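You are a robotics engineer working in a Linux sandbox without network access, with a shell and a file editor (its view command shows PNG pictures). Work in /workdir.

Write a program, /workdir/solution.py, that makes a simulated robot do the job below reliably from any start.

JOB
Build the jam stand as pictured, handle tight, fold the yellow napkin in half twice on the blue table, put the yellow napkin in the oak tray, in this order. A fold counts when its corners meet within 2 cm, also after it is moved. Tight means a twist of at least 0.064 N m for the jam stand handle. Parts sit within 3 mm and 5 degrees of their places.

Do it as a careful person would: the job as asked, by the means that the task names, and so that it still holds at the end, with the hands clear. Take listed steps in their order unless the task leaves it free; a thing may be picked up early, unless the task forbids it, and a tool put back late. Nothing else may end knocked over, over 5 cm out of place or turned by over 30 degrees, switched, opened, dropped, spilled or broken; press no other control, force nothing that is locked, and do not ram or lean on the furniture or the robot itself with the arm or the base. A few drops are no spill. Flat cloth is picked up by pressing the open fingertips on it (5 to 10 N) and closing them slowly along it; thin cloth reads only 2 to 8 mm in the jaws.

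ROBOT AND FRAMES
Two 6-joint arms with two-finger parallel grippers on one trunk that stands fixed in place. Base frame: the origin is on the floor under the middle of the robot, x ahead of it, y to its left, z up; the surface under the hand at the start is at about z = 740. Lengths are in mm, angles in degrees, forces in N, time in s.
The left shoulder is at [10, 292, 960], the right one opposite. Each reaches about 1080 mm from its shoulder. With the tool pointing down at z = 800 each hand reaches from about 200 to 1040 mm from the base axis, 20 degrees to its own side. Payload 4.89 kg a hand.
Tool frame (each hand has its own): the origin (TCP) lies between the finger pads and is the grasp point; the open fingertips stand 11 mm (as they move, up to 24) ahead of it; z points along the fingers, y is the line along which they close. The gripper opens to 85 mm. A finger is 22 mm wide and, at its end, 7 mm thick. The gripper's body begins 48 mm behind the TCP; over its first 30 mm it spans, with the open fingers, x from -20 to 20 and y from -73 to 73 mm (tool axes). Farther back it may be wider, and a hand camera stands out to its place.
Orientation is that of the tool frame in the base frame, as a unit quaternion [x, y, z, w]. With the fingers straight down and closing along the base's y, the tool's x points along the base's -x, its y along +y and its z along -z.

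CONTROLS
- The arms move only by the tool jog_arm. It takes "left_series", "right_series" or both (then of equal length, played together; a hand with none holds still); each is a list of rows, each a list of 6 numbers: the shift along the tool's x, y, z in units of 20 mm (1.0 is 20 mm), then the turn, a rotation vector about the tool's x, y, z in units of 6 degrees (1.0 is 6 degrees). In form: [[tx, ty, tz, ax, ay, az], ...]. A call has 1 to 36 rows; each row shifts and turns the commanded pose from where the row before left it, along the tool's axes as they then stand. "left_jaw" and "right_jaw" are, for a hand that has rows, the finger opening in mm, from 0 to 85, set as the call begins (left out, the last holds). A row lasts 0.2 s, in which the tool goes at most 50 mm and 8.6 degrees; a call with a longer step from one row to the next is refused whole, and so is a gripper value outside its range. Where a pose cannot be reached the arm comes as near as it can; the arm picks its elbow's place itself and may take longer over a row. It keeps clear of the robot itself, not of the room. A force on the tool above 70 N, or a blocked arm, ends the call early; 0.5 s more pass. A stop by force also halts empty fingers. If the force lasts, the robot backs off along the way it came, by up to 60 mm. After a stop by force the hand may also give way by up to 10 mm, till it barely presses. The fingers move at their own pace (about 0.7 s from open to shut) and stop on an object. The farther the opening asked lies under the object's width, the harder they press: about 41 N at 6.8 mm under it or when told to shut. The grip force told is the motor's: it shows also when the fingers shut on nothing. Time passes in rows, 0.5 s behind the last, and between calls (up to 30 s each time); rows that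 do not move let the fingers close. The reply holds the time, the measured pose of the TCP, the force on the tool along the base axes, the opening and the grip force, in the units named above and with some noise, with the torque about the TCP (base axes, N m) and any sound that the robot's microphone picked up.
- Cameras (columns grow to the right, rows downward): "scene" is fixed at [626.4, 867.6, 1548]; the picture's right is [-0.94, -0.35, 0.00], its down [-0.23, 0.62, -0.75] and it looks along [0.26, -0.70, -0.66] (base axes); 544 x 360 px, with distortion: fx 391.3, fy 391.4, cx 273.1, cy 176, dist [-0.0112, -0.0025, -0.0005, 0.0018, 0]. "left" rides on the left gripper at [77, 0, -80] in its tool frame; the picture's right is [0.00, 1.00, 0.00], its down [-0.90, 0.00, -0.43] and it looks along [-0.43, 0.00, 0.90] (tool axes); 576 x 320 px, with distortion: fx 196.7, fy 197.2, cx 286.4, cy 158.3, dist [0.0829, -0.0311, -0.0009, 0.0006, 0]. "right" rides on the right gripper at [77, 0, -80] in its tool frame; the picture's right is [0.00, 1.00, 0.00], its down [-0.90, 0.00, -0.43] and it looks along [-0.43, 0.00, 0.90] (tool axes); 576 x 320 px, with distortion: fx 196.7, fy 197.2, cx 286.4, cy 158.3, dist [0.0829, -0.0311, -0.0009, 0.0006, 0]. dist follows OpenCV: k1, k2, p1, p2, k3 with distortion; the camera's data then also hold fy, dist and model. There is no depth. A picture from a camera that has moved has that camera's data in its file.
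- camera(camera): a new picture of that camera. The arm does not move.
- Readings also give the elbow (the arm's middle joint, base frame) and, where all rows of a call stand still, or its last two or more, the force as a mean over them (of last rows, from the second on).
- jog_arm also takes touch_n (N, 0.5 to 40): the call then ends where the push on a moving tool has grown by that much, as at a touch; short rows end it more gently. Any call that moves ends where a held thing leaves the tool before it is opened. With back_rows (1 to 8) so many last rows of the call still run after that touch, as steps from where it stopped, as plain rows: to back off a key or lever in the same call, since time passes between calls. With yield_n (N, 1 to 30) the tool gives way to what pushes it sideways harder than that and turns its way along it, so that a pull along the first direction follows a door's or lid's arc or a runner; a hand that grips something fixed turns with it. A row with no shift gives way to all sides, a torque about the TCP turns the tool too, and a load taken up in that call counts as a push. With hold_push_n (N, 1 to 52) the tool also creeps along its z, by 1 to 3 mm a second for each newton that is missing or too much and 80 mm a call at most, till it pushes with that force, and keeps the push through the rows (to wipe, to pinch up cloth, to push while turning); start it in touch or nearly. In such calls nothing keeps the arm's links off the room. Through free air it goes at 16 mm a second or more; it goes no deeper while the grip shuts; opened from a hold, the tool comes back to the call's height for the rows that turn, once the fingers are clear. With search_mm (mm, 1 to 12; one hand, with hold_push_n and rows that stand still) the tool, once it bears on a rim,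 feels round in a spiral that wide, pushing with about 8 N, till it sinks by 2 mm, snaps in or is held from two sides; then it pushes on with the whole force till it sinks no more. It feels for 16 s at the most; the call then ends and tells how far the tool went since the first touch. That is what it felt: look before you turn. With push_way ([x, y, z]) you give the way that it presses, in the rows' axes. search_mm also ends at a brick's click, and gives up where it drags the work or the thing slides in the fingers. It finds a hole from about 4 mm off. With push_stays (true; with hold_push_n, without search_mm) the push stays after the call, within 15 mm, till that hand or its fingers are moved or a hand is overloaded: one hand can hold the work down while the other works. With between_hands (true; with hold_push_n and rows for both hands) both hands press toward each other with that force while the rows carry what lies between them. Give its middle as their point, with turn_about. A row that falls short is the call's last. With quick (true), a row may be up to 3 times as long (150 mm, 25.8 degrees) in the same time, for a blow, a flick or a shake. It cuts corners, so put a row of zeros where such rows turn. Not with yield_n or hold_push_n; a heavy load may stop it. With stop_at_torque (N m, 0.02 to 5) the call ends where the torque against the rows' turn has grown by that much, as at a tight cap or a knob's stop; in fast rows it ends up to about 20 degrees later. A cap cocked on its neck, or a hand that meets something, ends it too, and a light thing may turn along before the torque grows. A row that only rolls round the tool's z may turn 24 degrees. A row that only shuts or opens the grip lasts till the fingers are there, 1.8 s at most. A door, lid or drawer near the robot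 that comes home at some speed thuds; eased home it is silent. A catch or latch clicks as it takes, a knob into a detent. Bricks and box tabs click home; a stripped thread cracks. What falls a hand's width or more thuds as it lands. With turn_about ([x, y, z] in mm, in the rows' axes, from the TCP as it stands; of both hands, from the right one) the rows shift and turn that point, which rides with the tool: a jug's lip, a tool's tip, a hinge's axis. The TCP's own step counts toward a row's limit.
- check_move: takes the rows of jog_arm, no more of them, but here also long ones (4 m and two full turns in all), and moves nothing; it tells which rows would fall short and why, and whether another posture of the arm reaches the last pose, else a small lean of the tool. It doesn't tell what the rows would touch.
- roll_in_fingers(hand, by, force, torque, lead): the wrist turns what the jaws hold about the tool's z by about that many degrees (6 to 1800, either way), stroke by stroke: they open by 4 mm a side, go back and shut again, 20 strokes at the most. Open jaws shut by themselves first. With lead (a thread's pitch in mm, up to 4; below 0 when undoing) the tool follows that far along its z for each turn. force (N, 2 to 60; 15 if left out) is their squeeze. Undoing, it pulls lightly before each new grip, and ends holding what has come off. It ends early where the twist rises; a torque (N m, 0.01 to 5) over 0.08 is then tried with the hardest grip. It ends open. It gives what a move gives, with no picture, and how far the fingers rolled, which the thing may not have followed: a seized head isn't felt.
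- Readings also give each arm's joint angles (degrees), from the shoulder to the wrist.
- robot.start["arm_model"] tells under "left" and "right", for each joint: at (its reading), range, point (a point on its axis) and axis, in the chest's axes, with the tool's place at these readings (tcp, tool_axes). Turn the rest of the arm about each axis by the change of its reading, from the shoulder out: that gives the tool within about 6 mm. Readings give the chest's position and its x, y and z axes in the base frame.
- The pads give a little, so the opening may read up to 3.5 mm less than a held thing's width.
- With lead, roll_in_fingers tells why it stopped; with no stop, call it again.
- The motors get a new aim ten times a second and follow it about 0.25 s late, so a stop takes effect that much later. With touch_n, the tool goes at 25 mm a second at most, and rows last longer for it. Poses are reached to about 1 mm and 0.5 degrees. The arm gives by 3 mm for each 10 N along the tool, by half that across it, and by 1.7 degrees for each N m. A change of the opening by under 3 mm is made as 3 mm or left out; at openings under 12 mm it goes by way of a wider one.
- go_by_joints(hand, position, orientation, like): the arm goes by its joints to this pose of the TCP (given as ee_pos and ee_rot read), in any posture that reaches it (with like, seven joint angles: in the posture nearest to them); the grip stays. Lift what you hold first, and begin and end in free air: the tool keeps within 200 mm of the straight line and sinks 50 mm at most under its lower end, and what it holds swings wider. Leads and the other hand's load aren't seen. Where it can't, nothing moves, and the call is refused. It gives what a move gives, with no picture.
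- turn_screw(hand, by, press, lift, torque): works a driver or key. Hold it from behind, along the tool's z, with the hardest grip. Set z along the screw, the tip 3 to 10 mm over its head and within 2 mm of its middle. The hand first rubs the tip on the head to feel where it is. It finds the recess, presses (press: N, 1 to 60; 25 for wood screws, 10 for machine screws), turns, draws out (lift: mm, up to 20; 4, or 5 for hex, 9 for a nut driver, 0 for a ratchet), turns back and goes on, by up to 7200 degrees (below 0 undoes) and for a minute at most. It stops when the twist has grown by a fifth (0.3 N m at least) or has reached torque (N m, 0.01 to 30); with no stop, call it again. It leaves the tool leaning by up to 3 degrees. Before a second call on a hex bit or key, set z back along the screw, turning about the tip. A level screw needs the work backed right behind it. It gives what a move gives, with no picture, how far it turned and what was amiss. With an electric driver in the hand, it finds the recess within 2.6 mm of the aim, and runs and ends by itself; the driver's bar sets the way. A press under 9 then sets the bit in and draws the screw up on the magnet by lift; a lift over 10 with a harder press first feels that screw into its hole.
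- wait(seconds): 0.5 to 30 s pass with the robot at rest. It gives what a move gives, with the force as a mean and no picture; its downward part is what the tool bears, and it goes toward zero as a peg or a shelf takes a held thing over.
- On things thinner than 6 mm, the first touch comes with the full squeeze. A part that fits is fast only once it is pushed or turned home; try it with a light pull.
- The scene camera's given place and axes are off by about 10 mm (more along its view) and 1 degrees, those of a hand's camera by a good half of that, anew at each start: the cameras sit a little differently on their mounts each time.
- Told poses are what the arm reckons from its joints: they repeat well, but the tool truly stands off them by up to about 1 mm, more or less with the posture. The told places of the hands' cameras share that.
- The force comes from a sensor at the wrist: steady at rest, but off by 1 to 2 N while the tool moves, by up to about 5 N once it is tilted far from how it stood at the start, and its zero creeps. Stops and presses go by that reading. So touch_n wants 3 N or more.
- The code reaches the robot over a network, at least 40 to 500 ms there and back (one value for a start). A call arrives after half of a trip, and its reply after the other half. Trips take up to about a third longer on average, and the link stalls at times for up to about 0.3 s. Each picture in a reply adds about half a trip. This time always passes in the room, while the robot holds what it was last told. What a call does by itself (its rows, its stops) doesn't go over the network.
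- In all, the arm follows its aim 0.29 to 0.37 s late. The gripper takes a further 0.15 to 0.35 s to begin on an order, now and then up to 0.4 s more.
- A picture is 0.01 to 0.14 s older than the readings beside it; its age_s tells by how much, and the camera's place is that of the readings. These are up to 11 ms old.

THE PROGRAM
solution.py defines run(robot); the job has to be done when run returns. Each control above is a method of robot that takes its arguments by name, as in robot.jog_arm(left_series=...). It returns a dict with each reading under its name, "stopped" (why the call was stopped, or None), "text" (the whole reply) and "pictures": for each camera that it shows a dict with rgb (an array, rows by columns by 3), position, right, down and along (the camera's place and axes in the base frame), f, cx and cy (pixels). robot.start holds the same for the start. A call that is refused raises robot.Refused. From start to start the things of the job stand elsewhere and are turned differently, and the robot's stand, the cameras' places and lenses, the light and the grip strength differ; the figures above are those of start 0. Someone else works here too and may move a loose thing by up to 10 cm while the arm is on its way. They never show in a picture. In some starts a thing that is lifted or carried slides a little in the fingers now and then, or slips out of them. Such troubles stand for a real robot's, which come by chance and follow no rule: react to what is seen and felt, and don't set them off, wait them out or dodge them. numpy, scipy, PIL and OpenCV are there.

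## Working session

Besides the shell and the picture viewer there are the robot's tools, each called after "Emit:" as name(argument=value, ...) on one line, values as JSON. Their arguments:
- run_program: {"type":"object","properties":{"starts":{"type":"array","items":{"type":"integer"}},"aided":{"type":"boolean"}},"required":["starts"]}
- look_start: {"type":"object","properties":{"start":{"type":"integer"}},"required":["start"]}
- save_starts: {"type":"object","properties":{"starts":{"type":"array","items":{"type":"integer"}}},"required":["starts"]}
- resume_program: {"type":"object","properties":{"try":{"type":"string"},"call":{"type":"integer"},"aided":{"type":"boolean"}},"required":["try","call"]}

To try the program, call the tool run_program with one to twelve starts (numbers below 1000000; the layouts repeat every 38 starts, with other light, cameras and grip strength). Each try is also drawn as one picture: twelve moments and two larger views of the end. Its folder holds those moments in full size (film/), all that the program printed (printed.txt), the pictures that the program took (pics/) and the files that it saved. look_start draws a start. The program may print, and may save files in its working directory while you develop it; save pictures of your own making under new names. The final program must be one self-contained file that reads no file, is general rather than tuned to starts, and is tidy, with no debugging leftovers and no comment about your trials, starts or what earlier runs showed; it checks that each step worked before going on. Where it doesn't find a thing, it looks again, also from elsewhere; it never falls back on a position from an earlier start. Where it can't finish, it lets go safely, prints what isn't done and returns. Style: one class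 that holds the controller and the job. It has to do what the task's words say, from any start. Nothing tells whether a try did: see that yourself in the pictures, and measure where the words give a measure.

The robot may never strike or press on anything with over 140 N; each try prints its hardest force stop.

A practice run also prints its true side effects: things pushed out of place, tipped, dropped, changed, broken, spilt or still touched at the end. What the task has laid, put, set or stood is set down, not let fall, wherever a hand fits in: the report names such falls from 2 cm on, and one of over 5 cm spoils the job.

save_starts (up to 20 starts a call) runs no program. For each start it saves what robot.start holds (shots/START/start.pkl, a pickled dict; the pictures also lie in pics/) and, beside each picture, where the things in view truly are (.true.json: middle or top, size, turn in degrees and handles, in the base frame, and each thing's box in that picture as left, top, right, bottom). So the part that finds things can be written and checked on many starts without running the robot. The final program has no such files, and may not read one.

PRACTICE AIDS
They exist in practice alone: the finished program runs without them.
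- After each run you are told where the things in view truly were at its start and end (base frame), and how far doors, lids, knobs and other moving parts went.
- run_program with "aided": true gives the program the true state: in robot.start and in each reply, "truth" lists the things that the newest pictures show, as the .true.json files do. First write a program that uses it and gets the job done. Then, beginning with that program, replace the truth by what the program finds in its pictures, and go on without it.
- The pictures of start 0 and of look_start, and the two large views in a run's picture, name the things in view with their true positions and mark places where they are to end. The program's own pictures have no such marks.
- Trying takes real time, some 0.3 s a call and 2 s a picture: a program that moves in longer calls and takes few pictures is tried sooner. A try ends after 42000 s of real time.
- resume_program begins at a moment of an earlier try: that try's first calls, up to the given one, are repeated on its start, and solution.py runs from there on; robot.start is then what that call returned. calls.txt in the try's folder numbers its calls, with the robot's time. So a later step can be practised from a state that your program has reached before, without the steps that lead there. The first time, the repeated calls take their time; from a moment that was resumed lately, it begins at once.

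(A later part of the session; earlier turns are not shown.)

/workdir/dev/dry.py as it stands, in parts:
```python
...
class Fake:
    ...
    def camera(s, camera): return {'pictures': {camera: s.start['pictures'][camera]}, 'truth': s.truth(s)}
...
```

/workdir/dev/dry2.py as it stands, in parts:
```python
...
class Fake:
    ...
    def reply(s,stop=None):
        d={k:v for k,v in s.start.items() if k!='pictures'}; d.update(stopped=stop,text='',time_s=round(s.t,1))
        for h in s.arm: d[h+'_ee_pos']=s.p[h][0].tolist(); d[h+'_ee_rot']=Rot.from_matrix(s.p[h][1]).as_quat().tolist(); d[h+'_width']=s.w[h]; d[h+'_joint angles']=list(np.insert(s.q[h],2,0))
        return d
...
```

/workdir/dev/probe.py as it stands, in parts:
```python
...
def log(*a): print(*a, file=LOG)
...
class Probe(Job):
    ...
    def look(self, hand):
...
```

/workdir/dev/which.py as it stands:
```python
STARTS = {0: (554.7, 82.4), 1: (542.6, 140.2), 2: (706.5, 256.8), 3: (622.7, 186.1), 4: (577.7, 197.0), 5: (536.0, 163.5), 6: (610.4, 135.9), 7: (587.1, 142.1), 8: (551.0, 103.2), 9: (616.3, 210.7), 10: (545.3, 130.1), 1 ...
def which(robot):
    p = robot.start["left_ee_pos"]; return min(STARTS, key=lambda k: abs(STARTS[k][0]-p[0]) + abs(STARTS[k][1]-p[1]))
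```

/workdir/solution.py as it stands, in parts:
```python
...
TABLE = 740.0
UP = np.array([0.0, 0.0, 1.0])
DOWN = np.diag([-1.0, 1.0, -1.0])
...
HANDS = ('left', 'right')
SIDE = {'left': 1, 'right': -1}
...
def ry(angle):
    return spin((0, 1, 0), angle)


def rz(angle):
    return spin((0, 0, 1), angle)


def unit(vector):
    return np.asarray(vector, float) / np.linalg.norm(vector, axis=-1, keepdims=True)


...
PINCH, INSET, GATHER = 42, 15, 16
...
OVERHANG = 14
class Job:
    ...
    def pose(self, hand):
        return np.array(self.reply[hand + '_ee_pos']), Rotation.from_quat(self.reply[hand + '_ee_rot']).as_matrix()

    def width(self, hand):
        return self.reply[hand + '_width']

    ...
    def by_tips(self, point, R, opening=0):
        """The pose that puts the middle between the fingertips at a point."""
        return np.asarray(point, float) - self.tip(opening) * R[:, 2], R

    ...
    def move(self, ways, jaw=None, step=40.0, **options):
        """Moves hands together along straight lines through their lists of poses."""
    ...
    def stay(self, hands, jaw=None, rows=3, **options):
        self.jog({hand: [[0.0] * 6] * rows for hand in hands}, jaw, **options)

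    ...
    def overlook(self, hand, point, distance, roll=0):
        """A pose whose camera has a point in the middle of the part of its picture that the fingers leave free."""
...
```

```bash
cd /workdir; for s in 55 59 62 53; do echo == $s; grep -nE "NAP|CLOTH|pinch_up|fold_once|fold_again|take_at_edge" runs/021_start$s/log.txt | cut -c1-170 | tail -n +7; done | head -150
```

```text
== 55
222:129 LOOK left calibrate<fold_once
223:130 L 358.6 calibrate<fold_once [781.3, 97.3, 871.1] F [-0.6, -0.3, -0.4] w 85.1 0.2  
224:131 LOOK left calibrate<fold_once
225:132 L 360.8 calibrate<fold_once [743.1, 116.7, 923.1] F [0.0, 0.3, -0.6] w 85.1 0.2  
226:133 LOOK left calibrate<fold_once
227:134 L 364.3 calibrate<fold_once [722.0, 77.6, 861.2] F [0.4, 0.5, 0.8] w 85.1 0.1  
228:135 LOOK left calibrate<fold_once
229:136 L 367.8 calibrate<fold_once [752.2, 36.3, 882.0] F [0.5, 0.5, 0.1] w 85.1 0.2  
230:137 LOOK left calibrate<fold_once
231:138 L 371.3 calibrate<fold_once [731.8, 86.7, 1002.0] F [-0.1, 0.8, 0.4] w 85.1 0.0  
233:   CLOTH (array([832.3,  27.1, 742. ]), 7.1, array([354.3, 344.7]), np.True_)
234:139 L 376.7 fold_once [812.3, 184.0, 953.4] F [-0.2, 0.1, -0.4] w 85.1 0.0  
235:139 R 376.7 fold_once [852.2, -129.8, 954.8] F [-0.2, 0.5, -0.4] w 85.1 0.0  
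236:140 LOOK left fold_once
237:   NAP spread 502 AD 357 BC 358 [[637, 177, 741], [679, -172, 741], [1034, -129, 741], [991, 221, 741]] 751.0
238:141 LOOK right fold_once
239:   NAP spread 502 AD 357 BC 358 [[637, 177, 741], [679, -172, 741], [1034, -129, 741], [991, 221, 741]] 751.0
240:   CLOTH (array([834.,  24., 742.]), 7.3, array([355.2, 349.1]), np.False_)
241:142 L 380.4 pinch_up<fold_once [813.6, 183.5, 766.5] F [-0.6, -0.1, -0.2] w 42.2 0.0  
242:142 R 380.4 pinch_up<fold_once [853.0, -129.8, 766.2] F [-0.4, 0.4, 0.4] w 41.9 0.1  
243:143 L 382.1 pinch_up<fold_once [814.0, 183.5, 762.7] F [-1.53, 0.41, 6.18] w 42.9 1.7  
244:143 R 382.1 pinch_up<fold_once [853.6, -129.6, 763.9] F [-0.9, 0.19, 6.19] w 42.2 1.6  
245:144 L 385.0 pinch_up<fold_once [814.0, 183.2, 764.7] F [-0.69, -0.45, 8.67] w 5.0 2.3  
246:144 R 385.0 pinch_up<fold_once [853.8, -129.5, 766.0] F [0.39, 0.82, 8.3] w 5.9 0.1  
247:145 L 386.9 pinch_up<fold_once [814.0, 183.3, 764.7] F [0.25, -0.66, 7.7] w 2.0 40.9  
248:145 R 386.9 pinch_up<fold_once [853.9, -129.6, 765.9] F [0.22, 0.96, 8.29] w 2.0 40.7  
249:146 L 388.6 pinch_up<fold_once [812.6, 183.4, 778.5] F [0.2, -0.2, -0.2] w 2.0 40.9  
250:146 R 388.6 pinch_up<fold_once [851.0, -128.6, 778.1] F [0.0, 0.5, -0.5] w 2.0 40.2  
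251:147 L 393.5 fold_once [572.0, 184.2, 949.6] F [-0.1, 1.0, -0.6] w 2.0 40.6  
252:147 R 393.5 fold_once [572.7, -130.3, 950.8] F [0.2, 0.7, -0.2] w 2.0 40.3  
253:148 L 399.1 fold_once [758.1, 183.6, 772.1] F [0.3, 1.9, 1.5] w 2.0 41.0  
254:148 R 399.1 fold_once [757.9, -130.7, 772.5] F [-0.3, -0.4, 1.4] w 2.0 40.8  
255:149 L 401.0 fold_once [758.0, 183.6, 772.1] F [0.55, 2.0, 1.57] w 24.8 0.1  
256:150 L 402.9 fold_once [757.3, 183.2, 861.9] F [0.8, 1.1, 0.6] w 24.8 0.1  
257:151 L 406.4 look_at_napkin<fold_once [744.6, 87.3, 950.0] F [-0.3, 0.5, 0.1] w 85.1 0.0  
258:152 LOOK left look_at_napkin<fold_once
259:   NAP spread 364 AD 6 BC 15 [[585, 192, 739], [607, -165, 742], [593, -160, 740], [585, 198, 738]] 762.0
260:   CLOTH (array([679.5,  20.3, 742. ]), 0.0, array([160.6, 353. ]), np.True_)
261:153 L 411.1 fold_again [559.5, 49.1, 830.8] F [-3.9, -0.7, -2.5] w 62.4 0.1  
262:154 L 414.6 take_at_edge<fold_again [592.5, -147.3, 760.5] F [-5.2, -2.1, -3.3] w 62.0 0.1  
263:155 L 416.7 take_at_edge<fold_again [575.5, -146.5, 751.5] F [-4.0, -1.6, -2.3] w 1.7 40.2  
264:156 L 417.8 take_at_edge<fold_again [575.6, -146.5, 751.6] F [-4.05, -1.44, -2.22] w 1.7 41.4  
265:157 L 425.4 fold_again [575.0, 181.2, 762.3] F [-4.7, -1.0, -2.8] w 1.7 41.1  
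266:157 R 425.4 fold_again [734.0, 179.4, 773.3] F [0.0, 0.8, -0.2] w 2.0 40.6  
267:158 L 427.2 fold_again [575.0, 181.1, 762.2] F [-4.78, -0.92, -2.31] w 13.5 0.1  
268:159 L 429.9 fold_again [525.9, 181.2, 822.3] F [-5.0, -0.7, -3.3] w 13.5 0.0  
269:160 R 432.0 fold_again [734.1, 179.3, 773.5] F [-0.11, 0.8, -0.45] w 22.1 0.0  
270:161 R 435.1 fold_again [692.5, 119.2, 873.2] F [-0.3, 1.3, -0.7] w 22.1 0.0  
271:162 R 438.7 look_at_napkin<fold_again [729.6, 87.4, 954.1] F [-0.2, 0.4, -0.4] w 85.1 0.0  
272:163 LOOK right look_at_napkin<fold_again
273:   NAP spread 134 AD 6 BC 134 [[582, 186, 739], [708, 148, 742], [581, 190, 740], [582, 192, 738]] 772.0
274:   CLOTH (array([685. , 111.8, 742. ]), 4.0, array([176.8, 176.4]), np.True_)
277:   NAP spread 134 AD 6 BC 134 [[582, 186, 739], [708, 148, 742], [581, 190, 740], [582, 192, 738]] 772.0
280:167 L 446.4 take_at_edge<lay_in_tray [591.9, 178.1, 761.0] F [-4.8, -0.6, -2.8] w 62.4 0.0  
281:168 L 448.6 take_at_edge<lay_in_tray [576.1, 176.8, 752.3] F [-3.9, -1.0, -1.4] w 2.3 41.1  
282:169 L 449.7 take_at_edge<lay_in_tray [576.1, 176.8, 752.2] F [-3.89, -0.83, -1.3] w 2.3 40.7  
286:   NAP spread 127 AD 8 BC 127 [[564, 251, 825], [640, 193, 745], [566, 256, 826], [567, 258, 825]] 826.0
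295:   NAP spread 137 AD 8 BC 133 [[982, 484, 747], [949, 356, 747], [982, 485, 748], [989, 487, 746]] 786.0
296:   CLOTH (array([908.2, 383.8, 748. ]), 7.1, array([172.8, 185.9]), np.True_)
== 59
232:137 LOOK left calibrate<fold_once
233:138 L 364.2 calibrate<fold_once [788.1, 94.9, 872.5] F [-0.3, -0.2, -1.0] w 84.8 0.0  
234:139 LOOK left calibrate<fold_once
235:140 L 366.4 calibrate<fold_once [749.6, 114.7, 921.9] F [-0.2, -0.5, -0.5] w 84.8 0.1  
236:141 LOOK left calibrate<fold_once
237:142 L 369.7 calibrate<fold_once [728.8, 75.0, 862.0] F [-0.6, 0.1, -1.6] w 84.8 0.1  
238:143 LOOK left calibrate<fold_once
239:144 L 373.0 calibrate<fold_once [759.1, 34.8, 882.2] F [-0.5, 0.5, -3.0] w 84.8 0.2  
240:145 LOOK left calibrate<fold_once
241:146 L 376.4 calibrate<fold_once [738.7, 84.4, 1001.7] F [0.0, -1.0, -0.9] w 84.8 0.0  
243:   CLOTH (array([833.9,  25.2, 742. ]), 6.6, array([355.8, 345.8]), np.True_)
244:147 L 381.3 fold_once [816.7, 182.7, 954.8] F [0.2, -0.1, -0.3] w 84.8 0.1  
245:147 R 381.3 fold_once [852.2, -132.5, 953.4] F [-0.7, 0.0, 0.7] w 84.8 0.1  
246:148 LOOK left fold_once
247:   NAP spread 502 AD 357 BC 358 [[637, 177, 741], [679, -172, 741], [1034, -129, 741], [991, 221, 741]] 751.0
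248:149 LOOK right fold_once
249:   NAP spread 502 AD 357 BC 358 [[637, 177, 741], [679, -172, 741], [1034, -129, 741], [991, 221, 741]] 751.0
250:   CLOTH (array([835.9,  24.5, 742. ]), 7.2, array([355.6, 348.5]), np.False_)
251:150 L 384.7 pinch_up<fold_once [815.7, 182.1, 766.0] F [0.1, -0.8, -0.6] w 42.3 0.1  
252:150 R 384.7 pinch_up<fold_once [853.1, -131.6, 766.5] F [0.2, -0.1, 1.2] w 41.7 0.1  
253:151 L 386.4 pinch_up<fold_once [815.9, 182.0, 762.9] F [-0.86, -0.28, 6.08] w 42.8 1.3  
254:151 R 386.4 pinch_up<fold_once [853.4, -131.1, 763.4] F [-0.15, 0.23, 3.8] w 42.0 0.5  
255:152 L 389.0 pinch_up<fold_once [815.9, 181.8, 765.1] F [0.03, -0.8, 8.19] w 6.8 1.1  
256:152 R 389.0 pinch_up<fold_once [853.2, -131.1, 765.3] F [-0.76, 0.17, 8.03] w 6.5 1.5  
257:153 L 390.6 pinch_up<fold_once [816.0, 181.8, 764.9] F [-0.85, -0.27, 8.76] w 2.0 28.3  
258:153 R 390.6 pinch_up<fold_once [853.5, -130.9, 765.2] F [-0.36, 0.12, 7.64] w 2.0 33.1  
259:154 L 392.3 pinch_up<fold_once [815.0, 182.5, 778.8] F [-0.1, -0.8, -1.0] w 2.0 27.9  
260:154 R 392.3 pinch_up<fold_once [852.1, -132.3, 778.9] F [0.0, 0.5, 0.2] w 2.0 32.4  
261:155 L 397.2 fold_once [573.8, 184.0, 951.2] F [0.0, -0.8, -1.2] w 2.0 28.4  
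262:155 R 397.2 fold_once [572.9, -132.2, 950.6] F [0.4, 0.4, 0.5] w 2.0 32.5  
263:156 L 402.6 fold_once [759.2, 183.0, 770.7] F [-0.7, -1.0, -1.6] w 2.0 28.3  
264:156 R 402.6 fold_once [760.2, -131.9, 771.2] F [1.4, 0.0, 0.8] w 2.0 32.8  
265:157 L 404.5 fold_once [759.2, 183.0, 770.6] F [-0.72, -0.82, -1.64] w 24.8 0.1  
266:158 L 406.3 fold_once [759.3, 182.7, 860.9] F [-0.4, -1.0, -1.6] w 24.8 0.0  
267:159 L 409.8 look_at_napkin<fold_once [745.6, 85.3, 949.4] F [-0.4, -0.8, -0.9] w 85.2 0.1  
268:160 LOOK left look_at_napkin<fold_once
269:   NAP spread 364 AD 5 BC 16 [[588, 193, 741], [608, -165, 741], [593, -160, 741], [587, 198, 740]] 762.0
270:   CLOTH (array([681. ,  19.9, 742. ]), 0.0, array([160.6, 353. ]), np.True_)
271:161 L 414.3 fold_again [559.7, 48.8, 830.7] F [0.7, 0.6, 3.7] w 62.4 0.1  
272:162 L 417.8 take_at_edge<fold_again [593.7, -147.0, 761.5] F [0.4, 1.3, 2.9] w 62.4 0.1  
273:163 L 419.8 take_at_edge<fold_again [577.7, -146.9, 751.1] F [1.1, 0.6, 3.9] w 1.5 36.2  
274:164 L 420.9 take_at_edge<fold_again [577.7, -146.8, 751.0] F [1.2, 0.51, 3.69] w 1.5 35.6  
275:165 L 428.7 fold_again [577.4, 180.9, 762.7] F [0.1, 0.5, 2.8] w 1.5 36.0  
276:165 R 428.7 fold_again [735.3, 177.6, 774.8] F [-0.2, -0.4, 2.1] w 2.0 32.2  
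277:166 L 430.5 fold_again [577.4, 180.8, 762.7] F [0.31, 0.56, 2.91] w 13.6 0.0  
278:167 L 433.2 fold_again [527.3, 181.0, 822.8] F [0.4, 0.4, 3.6] w 13.6 0.0  
279:168 R 435.0 fold_again [735.2, 177.5, 774.4] F [-0.5, 0.08, 1.16] w 21.9 0.1  
280:169 R 438.1 fold_again [695.3, 117.2, 874.3] F [-0.6, 0.6, -0.1] w 21.9 0.2  
281:170 R 441.6 look_at_napkin<fold_again [731.7, 88.5, 954.1] F [0.1, 0.0, 0.2] w 85.2 0.1  
282:171 LOOK right look_at_napkin<fold_again
283:   NAP spread 134 AD 6 BC 133 [[583, 186, 740], [709, 147, 742], [583, 189, 740], [583, 192, 738]] 778.0
284:   CLOTH (array([686.5, 115.4, 742. ]), 8.0, array([186.3, 174.6]), np.True_)
287:   NAP spread 134 AD 6 BC 133 [[583, 186, 740], [709, 147, 742], [583, 189, 740], [583, 192, 738]] 778.0
290:175 L 448.3 take_at_edge<lay_in_tray [593.6, 177.6, 761.1] F [0.2, 1.0, 3.9] w 62.4 0.0  
291:176 L 450.4 take_at_edge<lay_in_tray [576.2, 178.2, 752.5] F [1.6, 0.6, 6.0] w 2.4 35.8  
292:177 L 451.4 take_at_edge<lay_in_tray [576.2, 178.2, 752.5] F [1.7, 0.51, 6.02] w 2.4 36.3  
296:   NAP spread 126 AD 7 BC 126 [[567, 251, 823], [647, 190, 749], [568, 253, 824], [570, 257, 822]] 824.0
305:   NAP spread 137 AD 10 BC 133 [[942, 525, 747], [885, 405, 747], [944, 524, 747], [952, 524, 746]] 778.0
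306:   CLOTH (array([856. , 433.6, 748. ]), -2.9, array([174.4, 193.6]), np.True_)
== 62
225:133 LOOK left calibrate<fold_once
226:134 L 404.7 calibrate<fold_once [791.1, 91.8, 871.3] F [-2.3, -0.4, -0.7] w 85.3 0.1  
227:135 LOOK left calibrate<fold_once
228:136 L 407.2 calibrate<fold_once [750.8, 111.4, 922.3] F [0.4, 0.3, 1.2] w 85.3 0.0  
229:137 LOOK left calibrate<fold_once
230:138 L 411.0 calibrate<fold_once [731.1, 71.5, 862.5] F [-0.5, 0.4, 0.0] w 85.3 0.1  
231:139 LOOK left calibrate<fold_once
232:140 L 414.8 calibrate<fold_once [760.1, 30.7, 882.3] F [-2.1, 0.0, -0.9] w 85.3 0.0  
233:141 LOOK left calibrate<fold_once
234:142 L 418.6 calibrate<fold_once [741.4, 81.3, 1001.7] F [-1.4, 0.1, 0.1] w 85.3 0.0  
236:   CLOTH (array([834.6,  25.8, 742. ]), 6.8, array([355.6, 345.9]), np.True_)
237:143 L 424.3 fold_once [816.1, 182.2, 954.5] F [-0.8, -0.7, 0.2] w 85.3 0.1  
238:143 R 424.3 fold_once [852.7, -130.5, 953.0] F [0.0, 0.0, 1.0] w 85.3 0.1  
239:144 LOOK left fold_once
240:   NAP spread 502 AD 357 BC 358 [[637, 177, 741], [679, -172, 741], [1034, -129, 741], [991, 221, 741]] 751.0
241:145 LOOK right fold_once
242:   NAP spread 502 AD 357 BC 358 [[637, 177, 741], [679, -172, 741], [1034, -129, 741], [991, 221, 741]] 751.0
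243:   CLOTH (array([835.5,  22.9, 742. ]), 7.0, array([355.3, 348.4]), np.False_)
244:146 L 428.4 pinch_up<fold_once [816.4, 182.3, 766.2] F [-1.2, -0.1, 0.6] w 42.0 0.1  
245:146 R 428.4 pinch_up<fold_once [853.9, -131.2, 766.3] F [0.0, 0.8, 0.8] w 41.5 0.0  
246:147 L 430.2 pinch_up<fold_once [816.7, 182.4, 763.2] F [-0.75, 0.03, 5.89] w 42.3 1.2  
247:147 R 430.2 pinch_up<fold_once [854.2, -131.0, 763.5] F [-0.54, 0.18, 5.27] w 42.0 0.9  
248:148 L 432.7 pinch_up<fold_once [816.8, 182.1, 765.2] F [-0.76, -1.71, 8.16] w 6.7 1.1  
249:148 R 432.7 pinch_up<fold_once [854.5, -130.6, 765.4] F [-1.19, -0.14, 8.76] w 4.3 1.7  
250:149 L 434.8 pinch_up<fold_once [816.7, 182.1, 765.0] F [-1.24, -1.1, 7.59] w 2.0 34.9  
251:149 R 434.8 pinch_up<fold_once [854.3, -130.7, 765.4] F [-0.26, 0.36, 7.97] w 2.0 43.4  
252:150 L 436.6 pinch_up<fold_once [816.0, 183.1, 778.6] F [0.2, -0.5, -0.3] w 2.0 34.7  
253:150 R 436.6 pinch_up<fold_once [853.6, -131.2, 778.7] F [0.0, 0.4, 0.4] w 2.0 43.1  
254:151 L 441.7 fold_once [574.4, 182.3, 953.1] F [-0.6, 0.7, 0.0] w 2.0 34.8  
```

```bash
cd /workdir; for s in 53 55 57 59 60 62 77 78; do echo == $s; grep -E "pinch_up" runs/021_start$s/log.txt | sed -n 5,6p | cut -c1-120; grep -E "NAP" runs/021_start$s/log.txt | sed -n '3,4p;$p'| cut -c1-140;  grep -E "take_at_edge" runs/021_start$s/log.txt | grep -v "w 6" | sed 's/.*w //' | tr '\n' ' '; echo; done; cat dev/mont.py; ls runs/021_start55/ | head -80 | tr '\n' ' '
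```

```text
== 53
152 L 434.1 pinch_up<fold_once [814.5, 179.9, 765.0] F [0.36, -0.69, 9.06] w 6.6 1.0  
152 R 434.1 pinch_up<fold_once [856.6, -130.5, 765.8] F [-0.24, 0.71, 8.43] w 7.7 1.3  
   NAP spread 366 AD 11 BC 12 [[596, 210, 741], [584, -148, 741], [587, -156, 733], [587, 203, 740]] 761.0
   NAP spread 15 AD 13 BC 6 [[592, 209, 741], [582, 198, 742], [582, 204, 742], [583, 200, 739]] 760.0
   NAP spread 17 AD 17 BC 1 [[990, 450, 746], [985, 459, 748], [985, 460, 749], [986, 466, 747]] 764.0
2.1 30.9   2.1 31.0   3.1 30.8   3.1 30.5   
== 55
144 L 385.0 pinch_up<fold_once [814.0, 183.2, 764.7] F [-0.69, -0.45, 8.67] w 5.0 2.3  
144 R 385.0 pinch_up<fold_once [853.8, -129.5, 766.0] F [0.39, 0.82, 8.3] w 5.9 0.1  
   NAP spread 364 AD 6 BC 15 [[585, 192, 739], [607, -165, 742], [593, -160, 740], [585, 198, 738]] 762.0
   NAP spread 134 AD 6 BC 134 [[582, 186, 739], [708, 148, 742], [581, 190, 740], [582, 192, 738]] 772.0
   NAP spread 137 AD 8 BC 133 [[982, 484, 747], [949, 356, 747], [982, 485, 748], [989, 487, 746]] 786.0
1.7 40.2   1.7 41.4   2.3 41.1   2.3 40.7   
== 57
175 L 449.9 pinch_up<fold_once [818.2, 182.3, 765.7] F [-0.44, 0.5, 8.02] w 6.1 0.0  
175 R 449.9 pinch_up<fold_once [856.3, -131.9, 765.2] F [-1.28, -0.05, 8.07] w 5.1 2.4  
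   NAP spread 360 AD 2 BC 4 [[588, 204, 740], [589, -154, 742], [588, -156, 739], [588, 202, 740]] 762.0
   NAP spread 12 AD 2 BC 4 [[582, 197, 739], [590, 203, 742], [586, 204, 743], [582, 195, 738]] 761.0
   NAP spread 27 AD 2 BC 9 [[913, 458, 748], [922, 433, 746], [918, 441, 747], [914, 458, 746]] 763.0
1.9 36.2   1.9 36.2   3.2 35.8   3.2 35.8   
== 59
152 L 389.0 pinch_up<fold_once [815.9, 181.8, 765.1] F [0.03, -0.8, 8.19] w 6.8 1.1  
152 R 389.0 pinch_up<fold_once [853.2, -131.1, 765.3] F [-0.76, 0.17, 8.03] w 6.5 1.5  
   NAP spread 364 AD 5 BC 16 [[588, 193, 741], [608, -165, 741], [593, -160, 741], [587, 198, 740]] 762.0
   NAP spread 134 AD 6 BC 133 [[583, 186, 740], [709, 147, 742], [583, 189, 740], [583, 192, 738]] 778.0
   NAP spread 137 AD 10 BC 133 [[942, 525, 747], [885, 405, 747], [944, 524, 747], [952, 524, 746]] 778.0
1.5 36.2   1.5 35.6   2.4 35.8   2.4 36.3   
== 60
146 L 369.5 pinch_up<fold_once [815.8, 180.3, 765.2] F [0.35, -0.27, 8.05] w 6.5 0.1  
146 R 369.5 pinch_up<fold_once [853.8, -131.7, 766.3] F [0.53, -0.02, 8.03] w 6.5 0.0  
   NAP spread 363 AD 5 BC 13 [[585, 193, 740], [606, -165, 742], [594, -161, 741], [584, 197, 738]] 761.0
   NAP spread 67 AD 6 BC 55 [[581, 184, 739], [642, 199, 762], [591, 198, 741], [581, 190, 738]] 768.0
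   NAP spread 76 AD 9 BC 60 [[934, 527, 747], [951, 457, 768], [948, 513, 746], [943, 529, 746]] 771.0
1.5 38.0   1.5 38.3   2.5 40.6   2.5 40.5   
== 62
148 L 432.7 pinch_up<fold_once [816.8, 182.1, 765.2] F [-0.76, -1.71, 8.16] w 6.7 1.1  
148 R 432.7 pinch_up<fold_once [854.5, -130.6, 765.4] F [-1.19, -0.14, 8.76] w 4.3 1.7  
   NAP spread 361 AD 3 BC 8 [[587, 206, 739], [585, -152, 740], [587, -155, 733], [587, 203, 738]] 761.0
   NAP spread 5 AD 3 BC 4 [[584, 203, 737], [584, 201, 739], [582, 204, 739], [584, 200, 736]] 765.0
   NAP spread 6 AD 2 BC 2 [[979, 463, 747], [976, 462, 749], [977, 461, 750], [980, 464, 746]] 765.0
2.0 42.6   2.0 42.7   2.9 42.9   2.9 43.1   
== 77
155 L 404.8 pinch_up<fold_once [814.6, 182.0, 765.0] F [-0.4, -2.18, 7.79] w 7.1 2.0  
155 R 404.8 pinch_up<fold_once [854.9, -132.0, 765.2] F [1.17, 1.22, 7.87] w 6.0 0.0  
   NAP spread 364 AD 6 BC 17 [[586, 194, 741], [605, -164, 742], [589, -158, 739], [587, 200, 740]] 762.0
   NAP spread 94 AD 8 BC 93 [[583, 185, 739], [669, 155, 742], [583, 191, 739], [583, 193, 738]] 775.0
   NAP spread 98 AD 11 BC 95 [[886, 519, 747], [849, 434, 747], [891, 519, 747], [897, 519, 746]] 783.0
1.5 40.9   1.5 40.5   2.4 40.4   2.4 40.1   
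== 78
172 L 474.9 pinch_up<fold_once [814.4, 181.7, 764.5] F [1.52, -0.49, 7.36] w 6.9 0.1  
172 R 474.9 pinch_up<fold_once [852.7, -130.8, 765.0] F [0.94, 1.06, 8.26] w 6.0 0.2  
   NAP spread 360 AD 6 BC 13 [[593, 200, 741], [600, -159, 742], [588, -158, 737], [587, 201, 740]] 762.0
   NAP spread 118 AD 6 BC 118 [[588, 191, 741], [696, 166, 742], [581, 194, 741], [583, 194, 739]] 773.0
   NAP spread 125 AD 13 BC 115 [[1023, 463, 749], [969, 365, 747], [1027, 464, 751], [1030, 474, 748]] 778.0
1.5 42.5   1.5 42.6   2.4 42.5   2.4 42.6   
import sys, pickle, numpy as np, cv2
from PIL import Image
def rd(f):
    if f.endswith('.pkl'): return pickle.load(open(f,'rb'))['rgb']
    return np.array(Image.open(f).convert('RGB'))
def mont(ims, out, cols=2, scale=1.5, labels=None):
    ims=[cv2.resize(np.ascontiguousarray(i),None,fx=scale,fy=scale,interpolation=cv2.INTER_CUBIC) if scale!=1 else i.copy() for i in ims]
    H=max(i.shape[0] for i in ims); W=max(i.shape[1] for i in ims)
    rows=-(-len(ims)//cols); c=np.zeros((rows*H,cols*W,3),np.uint8)
    for k,i in enumerate(ims):
        if i.ndim==2: i=np.dstack([i]*3)
        if labels: i=np.ascontiguousarray(i); cv2.putText(i,labels[k],(3,14),0,0.45,(255,255,0),1)
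        c[k//cols*H:k//cols*H+i.shape[0],k%cols*W:k%cols*W+i.shape[1]]=i
    Image.fromarray(c).save(out)
if __name__=='__main__':
    out,cols,scale=sys.argv[1],int(sys.argv[2]),float(sys.argv[3])
    mont([rd(f) for f in sys.argv[4:]],out,cols,scale,[f.split('/')[-1][:-4] for f in sys.argv[4:]])
calls.txt film film.png log.txt p002_right_calibrate.pkl p004_right_calibrate.pkl p006_right_calibrate.pkl p008_right_calibrate.pkl p010_right_calibrate.pkl p012_right_calibrate.pkl p015_right_survey.pkl p017_right_confirm-take_lying-stand_handle.pkl p023_right_confirm-bring-stand_handle.pkl p031_right_survey.pkl p033_right_confirm-tighten_handle.pkl p043_right_survey.pkl p045_right_confirm-take_standing-fit_part.pkl p049_right_confirm-bring-fit_part.pkl p054_right_fit_part.pkl p056_right_survey.pkl p058_right_confirm-take_standing-fit_part.pkl p062_right_confirm-bring-fit_part.pkl p071_right_fit_part.pkl p073_right_survey.pkl p075_right_confirm-take_standing-fit_part.pkl p079_right_confirm-bring-fit_part.pkl p084_right_fit_part.pkl p086_right_survey.pkl p088_right_confirm-take_standing-fit_part.pkl p092_right_confirm-bring-fit_part.pkl p097_right_fit_part.pkl p099_right_survey.pkl p101_right_confirm-take_standing-fit_part.pkl p105_right_confirm-bring-fit_part.pkl p110_right_fit_part.pkl p112_right_survey.pkl p114_right_confirm-take_standing-fit_part.pkl p118_right_confirm-bring-fit_part.pkl p123_right_fit_part.pkl p125_right_survey.pkl p127_left_calibrate-fold_once.pkl p129_left_calibrate-fold_once.pkl p131_left_calibrate-fold_once.pkl p133_left_calibrate-fold_once.pkl p135_left_calibrate-fold_once.pkl p137_left_calibrate-fold_once.pkl p140_left_fold_once.pkl p141_right_fold_once.pkl p152_left_look_at_napkin-fold_once.pkl p163_right_look_at_napkin-fold_again.pkl p165_right_find_tray-lay_in_tray.pkl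 p172_right_find_tray-lay_in_tray.pkl p179_left_look_at_napkin-lay_in_tray.pkl pics printed.txt solution.py 
```

```bash
cd /workdir; python dev/mont.py view/a.png 2 1.6 runs/021_start55/p152* runs/021_start62/p*_left_look_at_napkin-fold_once.pkl runs/021_start55/p140* runs/021_start55/p141* 
```

```text
(no output)
```

View /workdir/view/a.png

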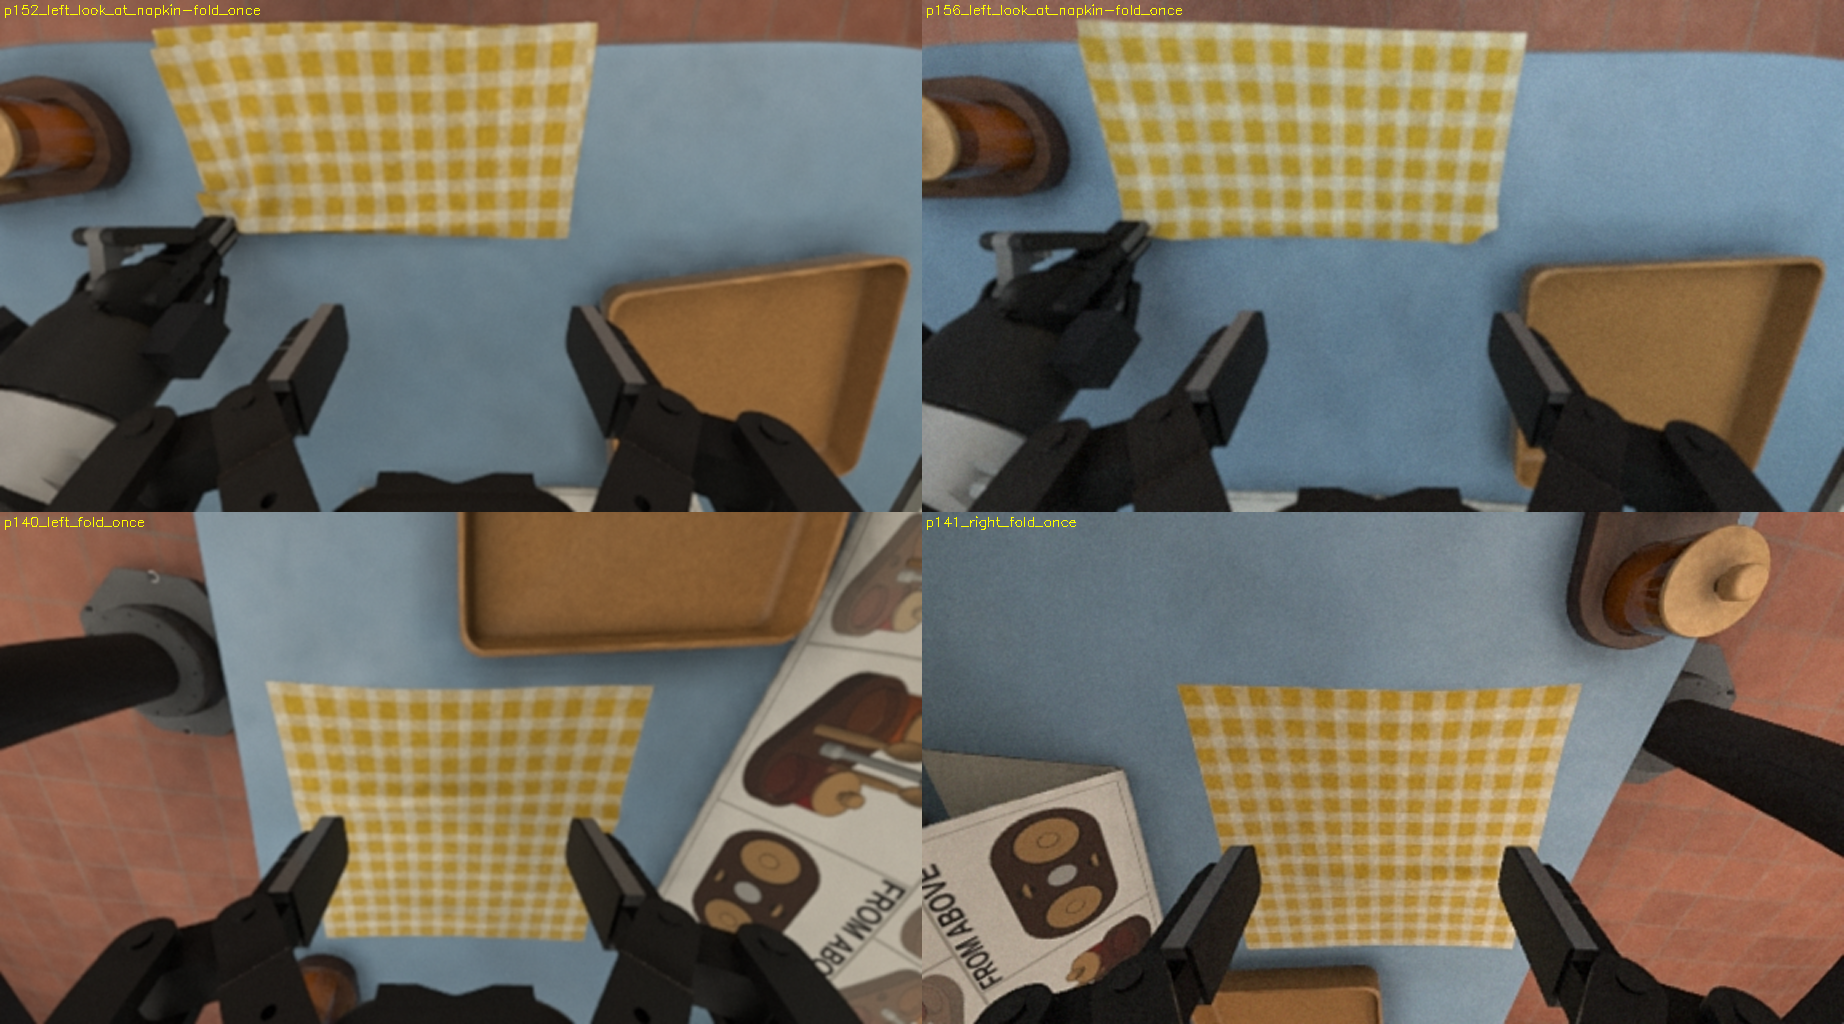

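```bash
cd /workdir; cat > dev/x2.py <<'EOF'
class Exp(Probe):
    def corners(self, cam='scene'):
        self.truth = self.robot.camera(camera=cam)['truth']
        c = np.array([t for t in self.truth if t['name'] == 'yellow napkin'][0]['own_corners'], float)
        return c
    def do(self):
        v = dict(dl=0, dr=0, il=15, ir=15, W=42, F=8, more=False); v.update(VARS[which(self.robot)]); log('VAR', VARS[which(self.robot)])
        self.table_edge = edge = 601.7; W = v['W']
        A, B, C, D = self.corners()
        ex = unit(D-A+C-B); yaw = np.degrees(np.arctan2(ex[1], ex[0])); mid = (A+B+C+D)/4; ey = rz(yaw)[:, 1]
        full = np.linalg.norm(A+D-B-C)/4; hang = np.linalg.norm(D+C-A-B)/4 - GATHER; x, y = mid[:2]
        half = {'left': full - v['il'], 'right': full - v['ir']}; dx = {'left': v['dl'], 'right': v['dr']}
        turns = {hand: rz(-SIDE[hand] * 90) @ DOWN for hand in HANDS}
        def both(x, y, z, yaw=0, tilt=0, w=0, d=0):
            return {hand: self.by_tips((x, y, TABLE + z) + SIDE[hand] * half[hand] * rz(yaw)[:, 1] + d * dx[hand] * ex, rz(yaw) @ ry(tilt) @ turns[hand], w) for hand in HANDS}
        def path(way, **o): self.move({hand: [both(*stop)[hand] for stop in way] for hand in HANDS}, **o)
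        self.move({h: [(np.array([780, 25 + SIDE[h]*220, 950]), turns[h])] for h in HANDS})
        path([(x, y, 70, yaw, 0, W, 1), (x, y, 4, yaw, 0, W, 1)], jaw=W, step=30)
        self.stay(HANDS, rows=4, hold_push_n=v['F'])
        self.stay(HANDS, jaw=7, rows=4, hold_push_n=v['F'])
        self.stay(HANDS, jaw=0, rows=2)
        log('GOT', [(round((self.pose(h)[0] - mid) @ ex, 1), round(full - abs((self.pose(h)[0] - mid) @ ey), 1), self.width(h)) for h in HANDS])
        crest = edge - OVERHANG + hang
        path([(x, y, 16, yaw, 0, 0, 1)], step=8)
        path([(x, y, hang + 25, yaw), (edge - 27, y, hang + 25)], step=25)
        path([(edge - 27, y, hang - 66), (edge + 23, y, hang - 81, 0, 7), (crest - 76, y, 44, 0, 20), (crest, y, 9, 0, 25)], step=15)
        self.stay(['left'], jaw=25)
        p, R = self.aim['left']
        self.move({'left': [(p - 25 * R[:, 2] + 10 * UP, R), (p + 90 * UP, R), self.overlook('left', (edge + 60, y + 20, TABLE), 260)]}, step=30)
        self.look('left')
def run(robot):
    j = Exp(robot)
    try: j.do()
    except Exception: log('FAILED', traceback.format_exc()); print(traceback.format_exc()[-300:])
    log('END', j.reply['time_s'])
EOF
cat > dev/xs2.sh <<'EOF'
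for d in $(ls -d runs/$1_* | sort -t t -k3 -n); do echo "${d#*start} $(grep VAR $d/log.txt | cut -c5- | tr -d "' ") $(grep GOT $d/log.txt | sed 's/np.float64//g' | tr -d '()' | cut -c5-) $(grep NAP $d/log.txt | tail -1 | cut -c18-120)"; done
EOF
echo "VARS = {s: dict(dl=a, dr=b) for s, a, b in zip(range(12), (8,6,5,4,3,2,1,0,-2,-4,-6,-8), (8,6,5,4,3,2,1,0,-2,-4,-6,-8))}" > dev/vars.py
cat src/[a-y]_*.py dev/probe.py dev/which.py dev/vars.py dev/x2.py > solution.py; python -m py_compile solution.py
```

```text
(no output)
```

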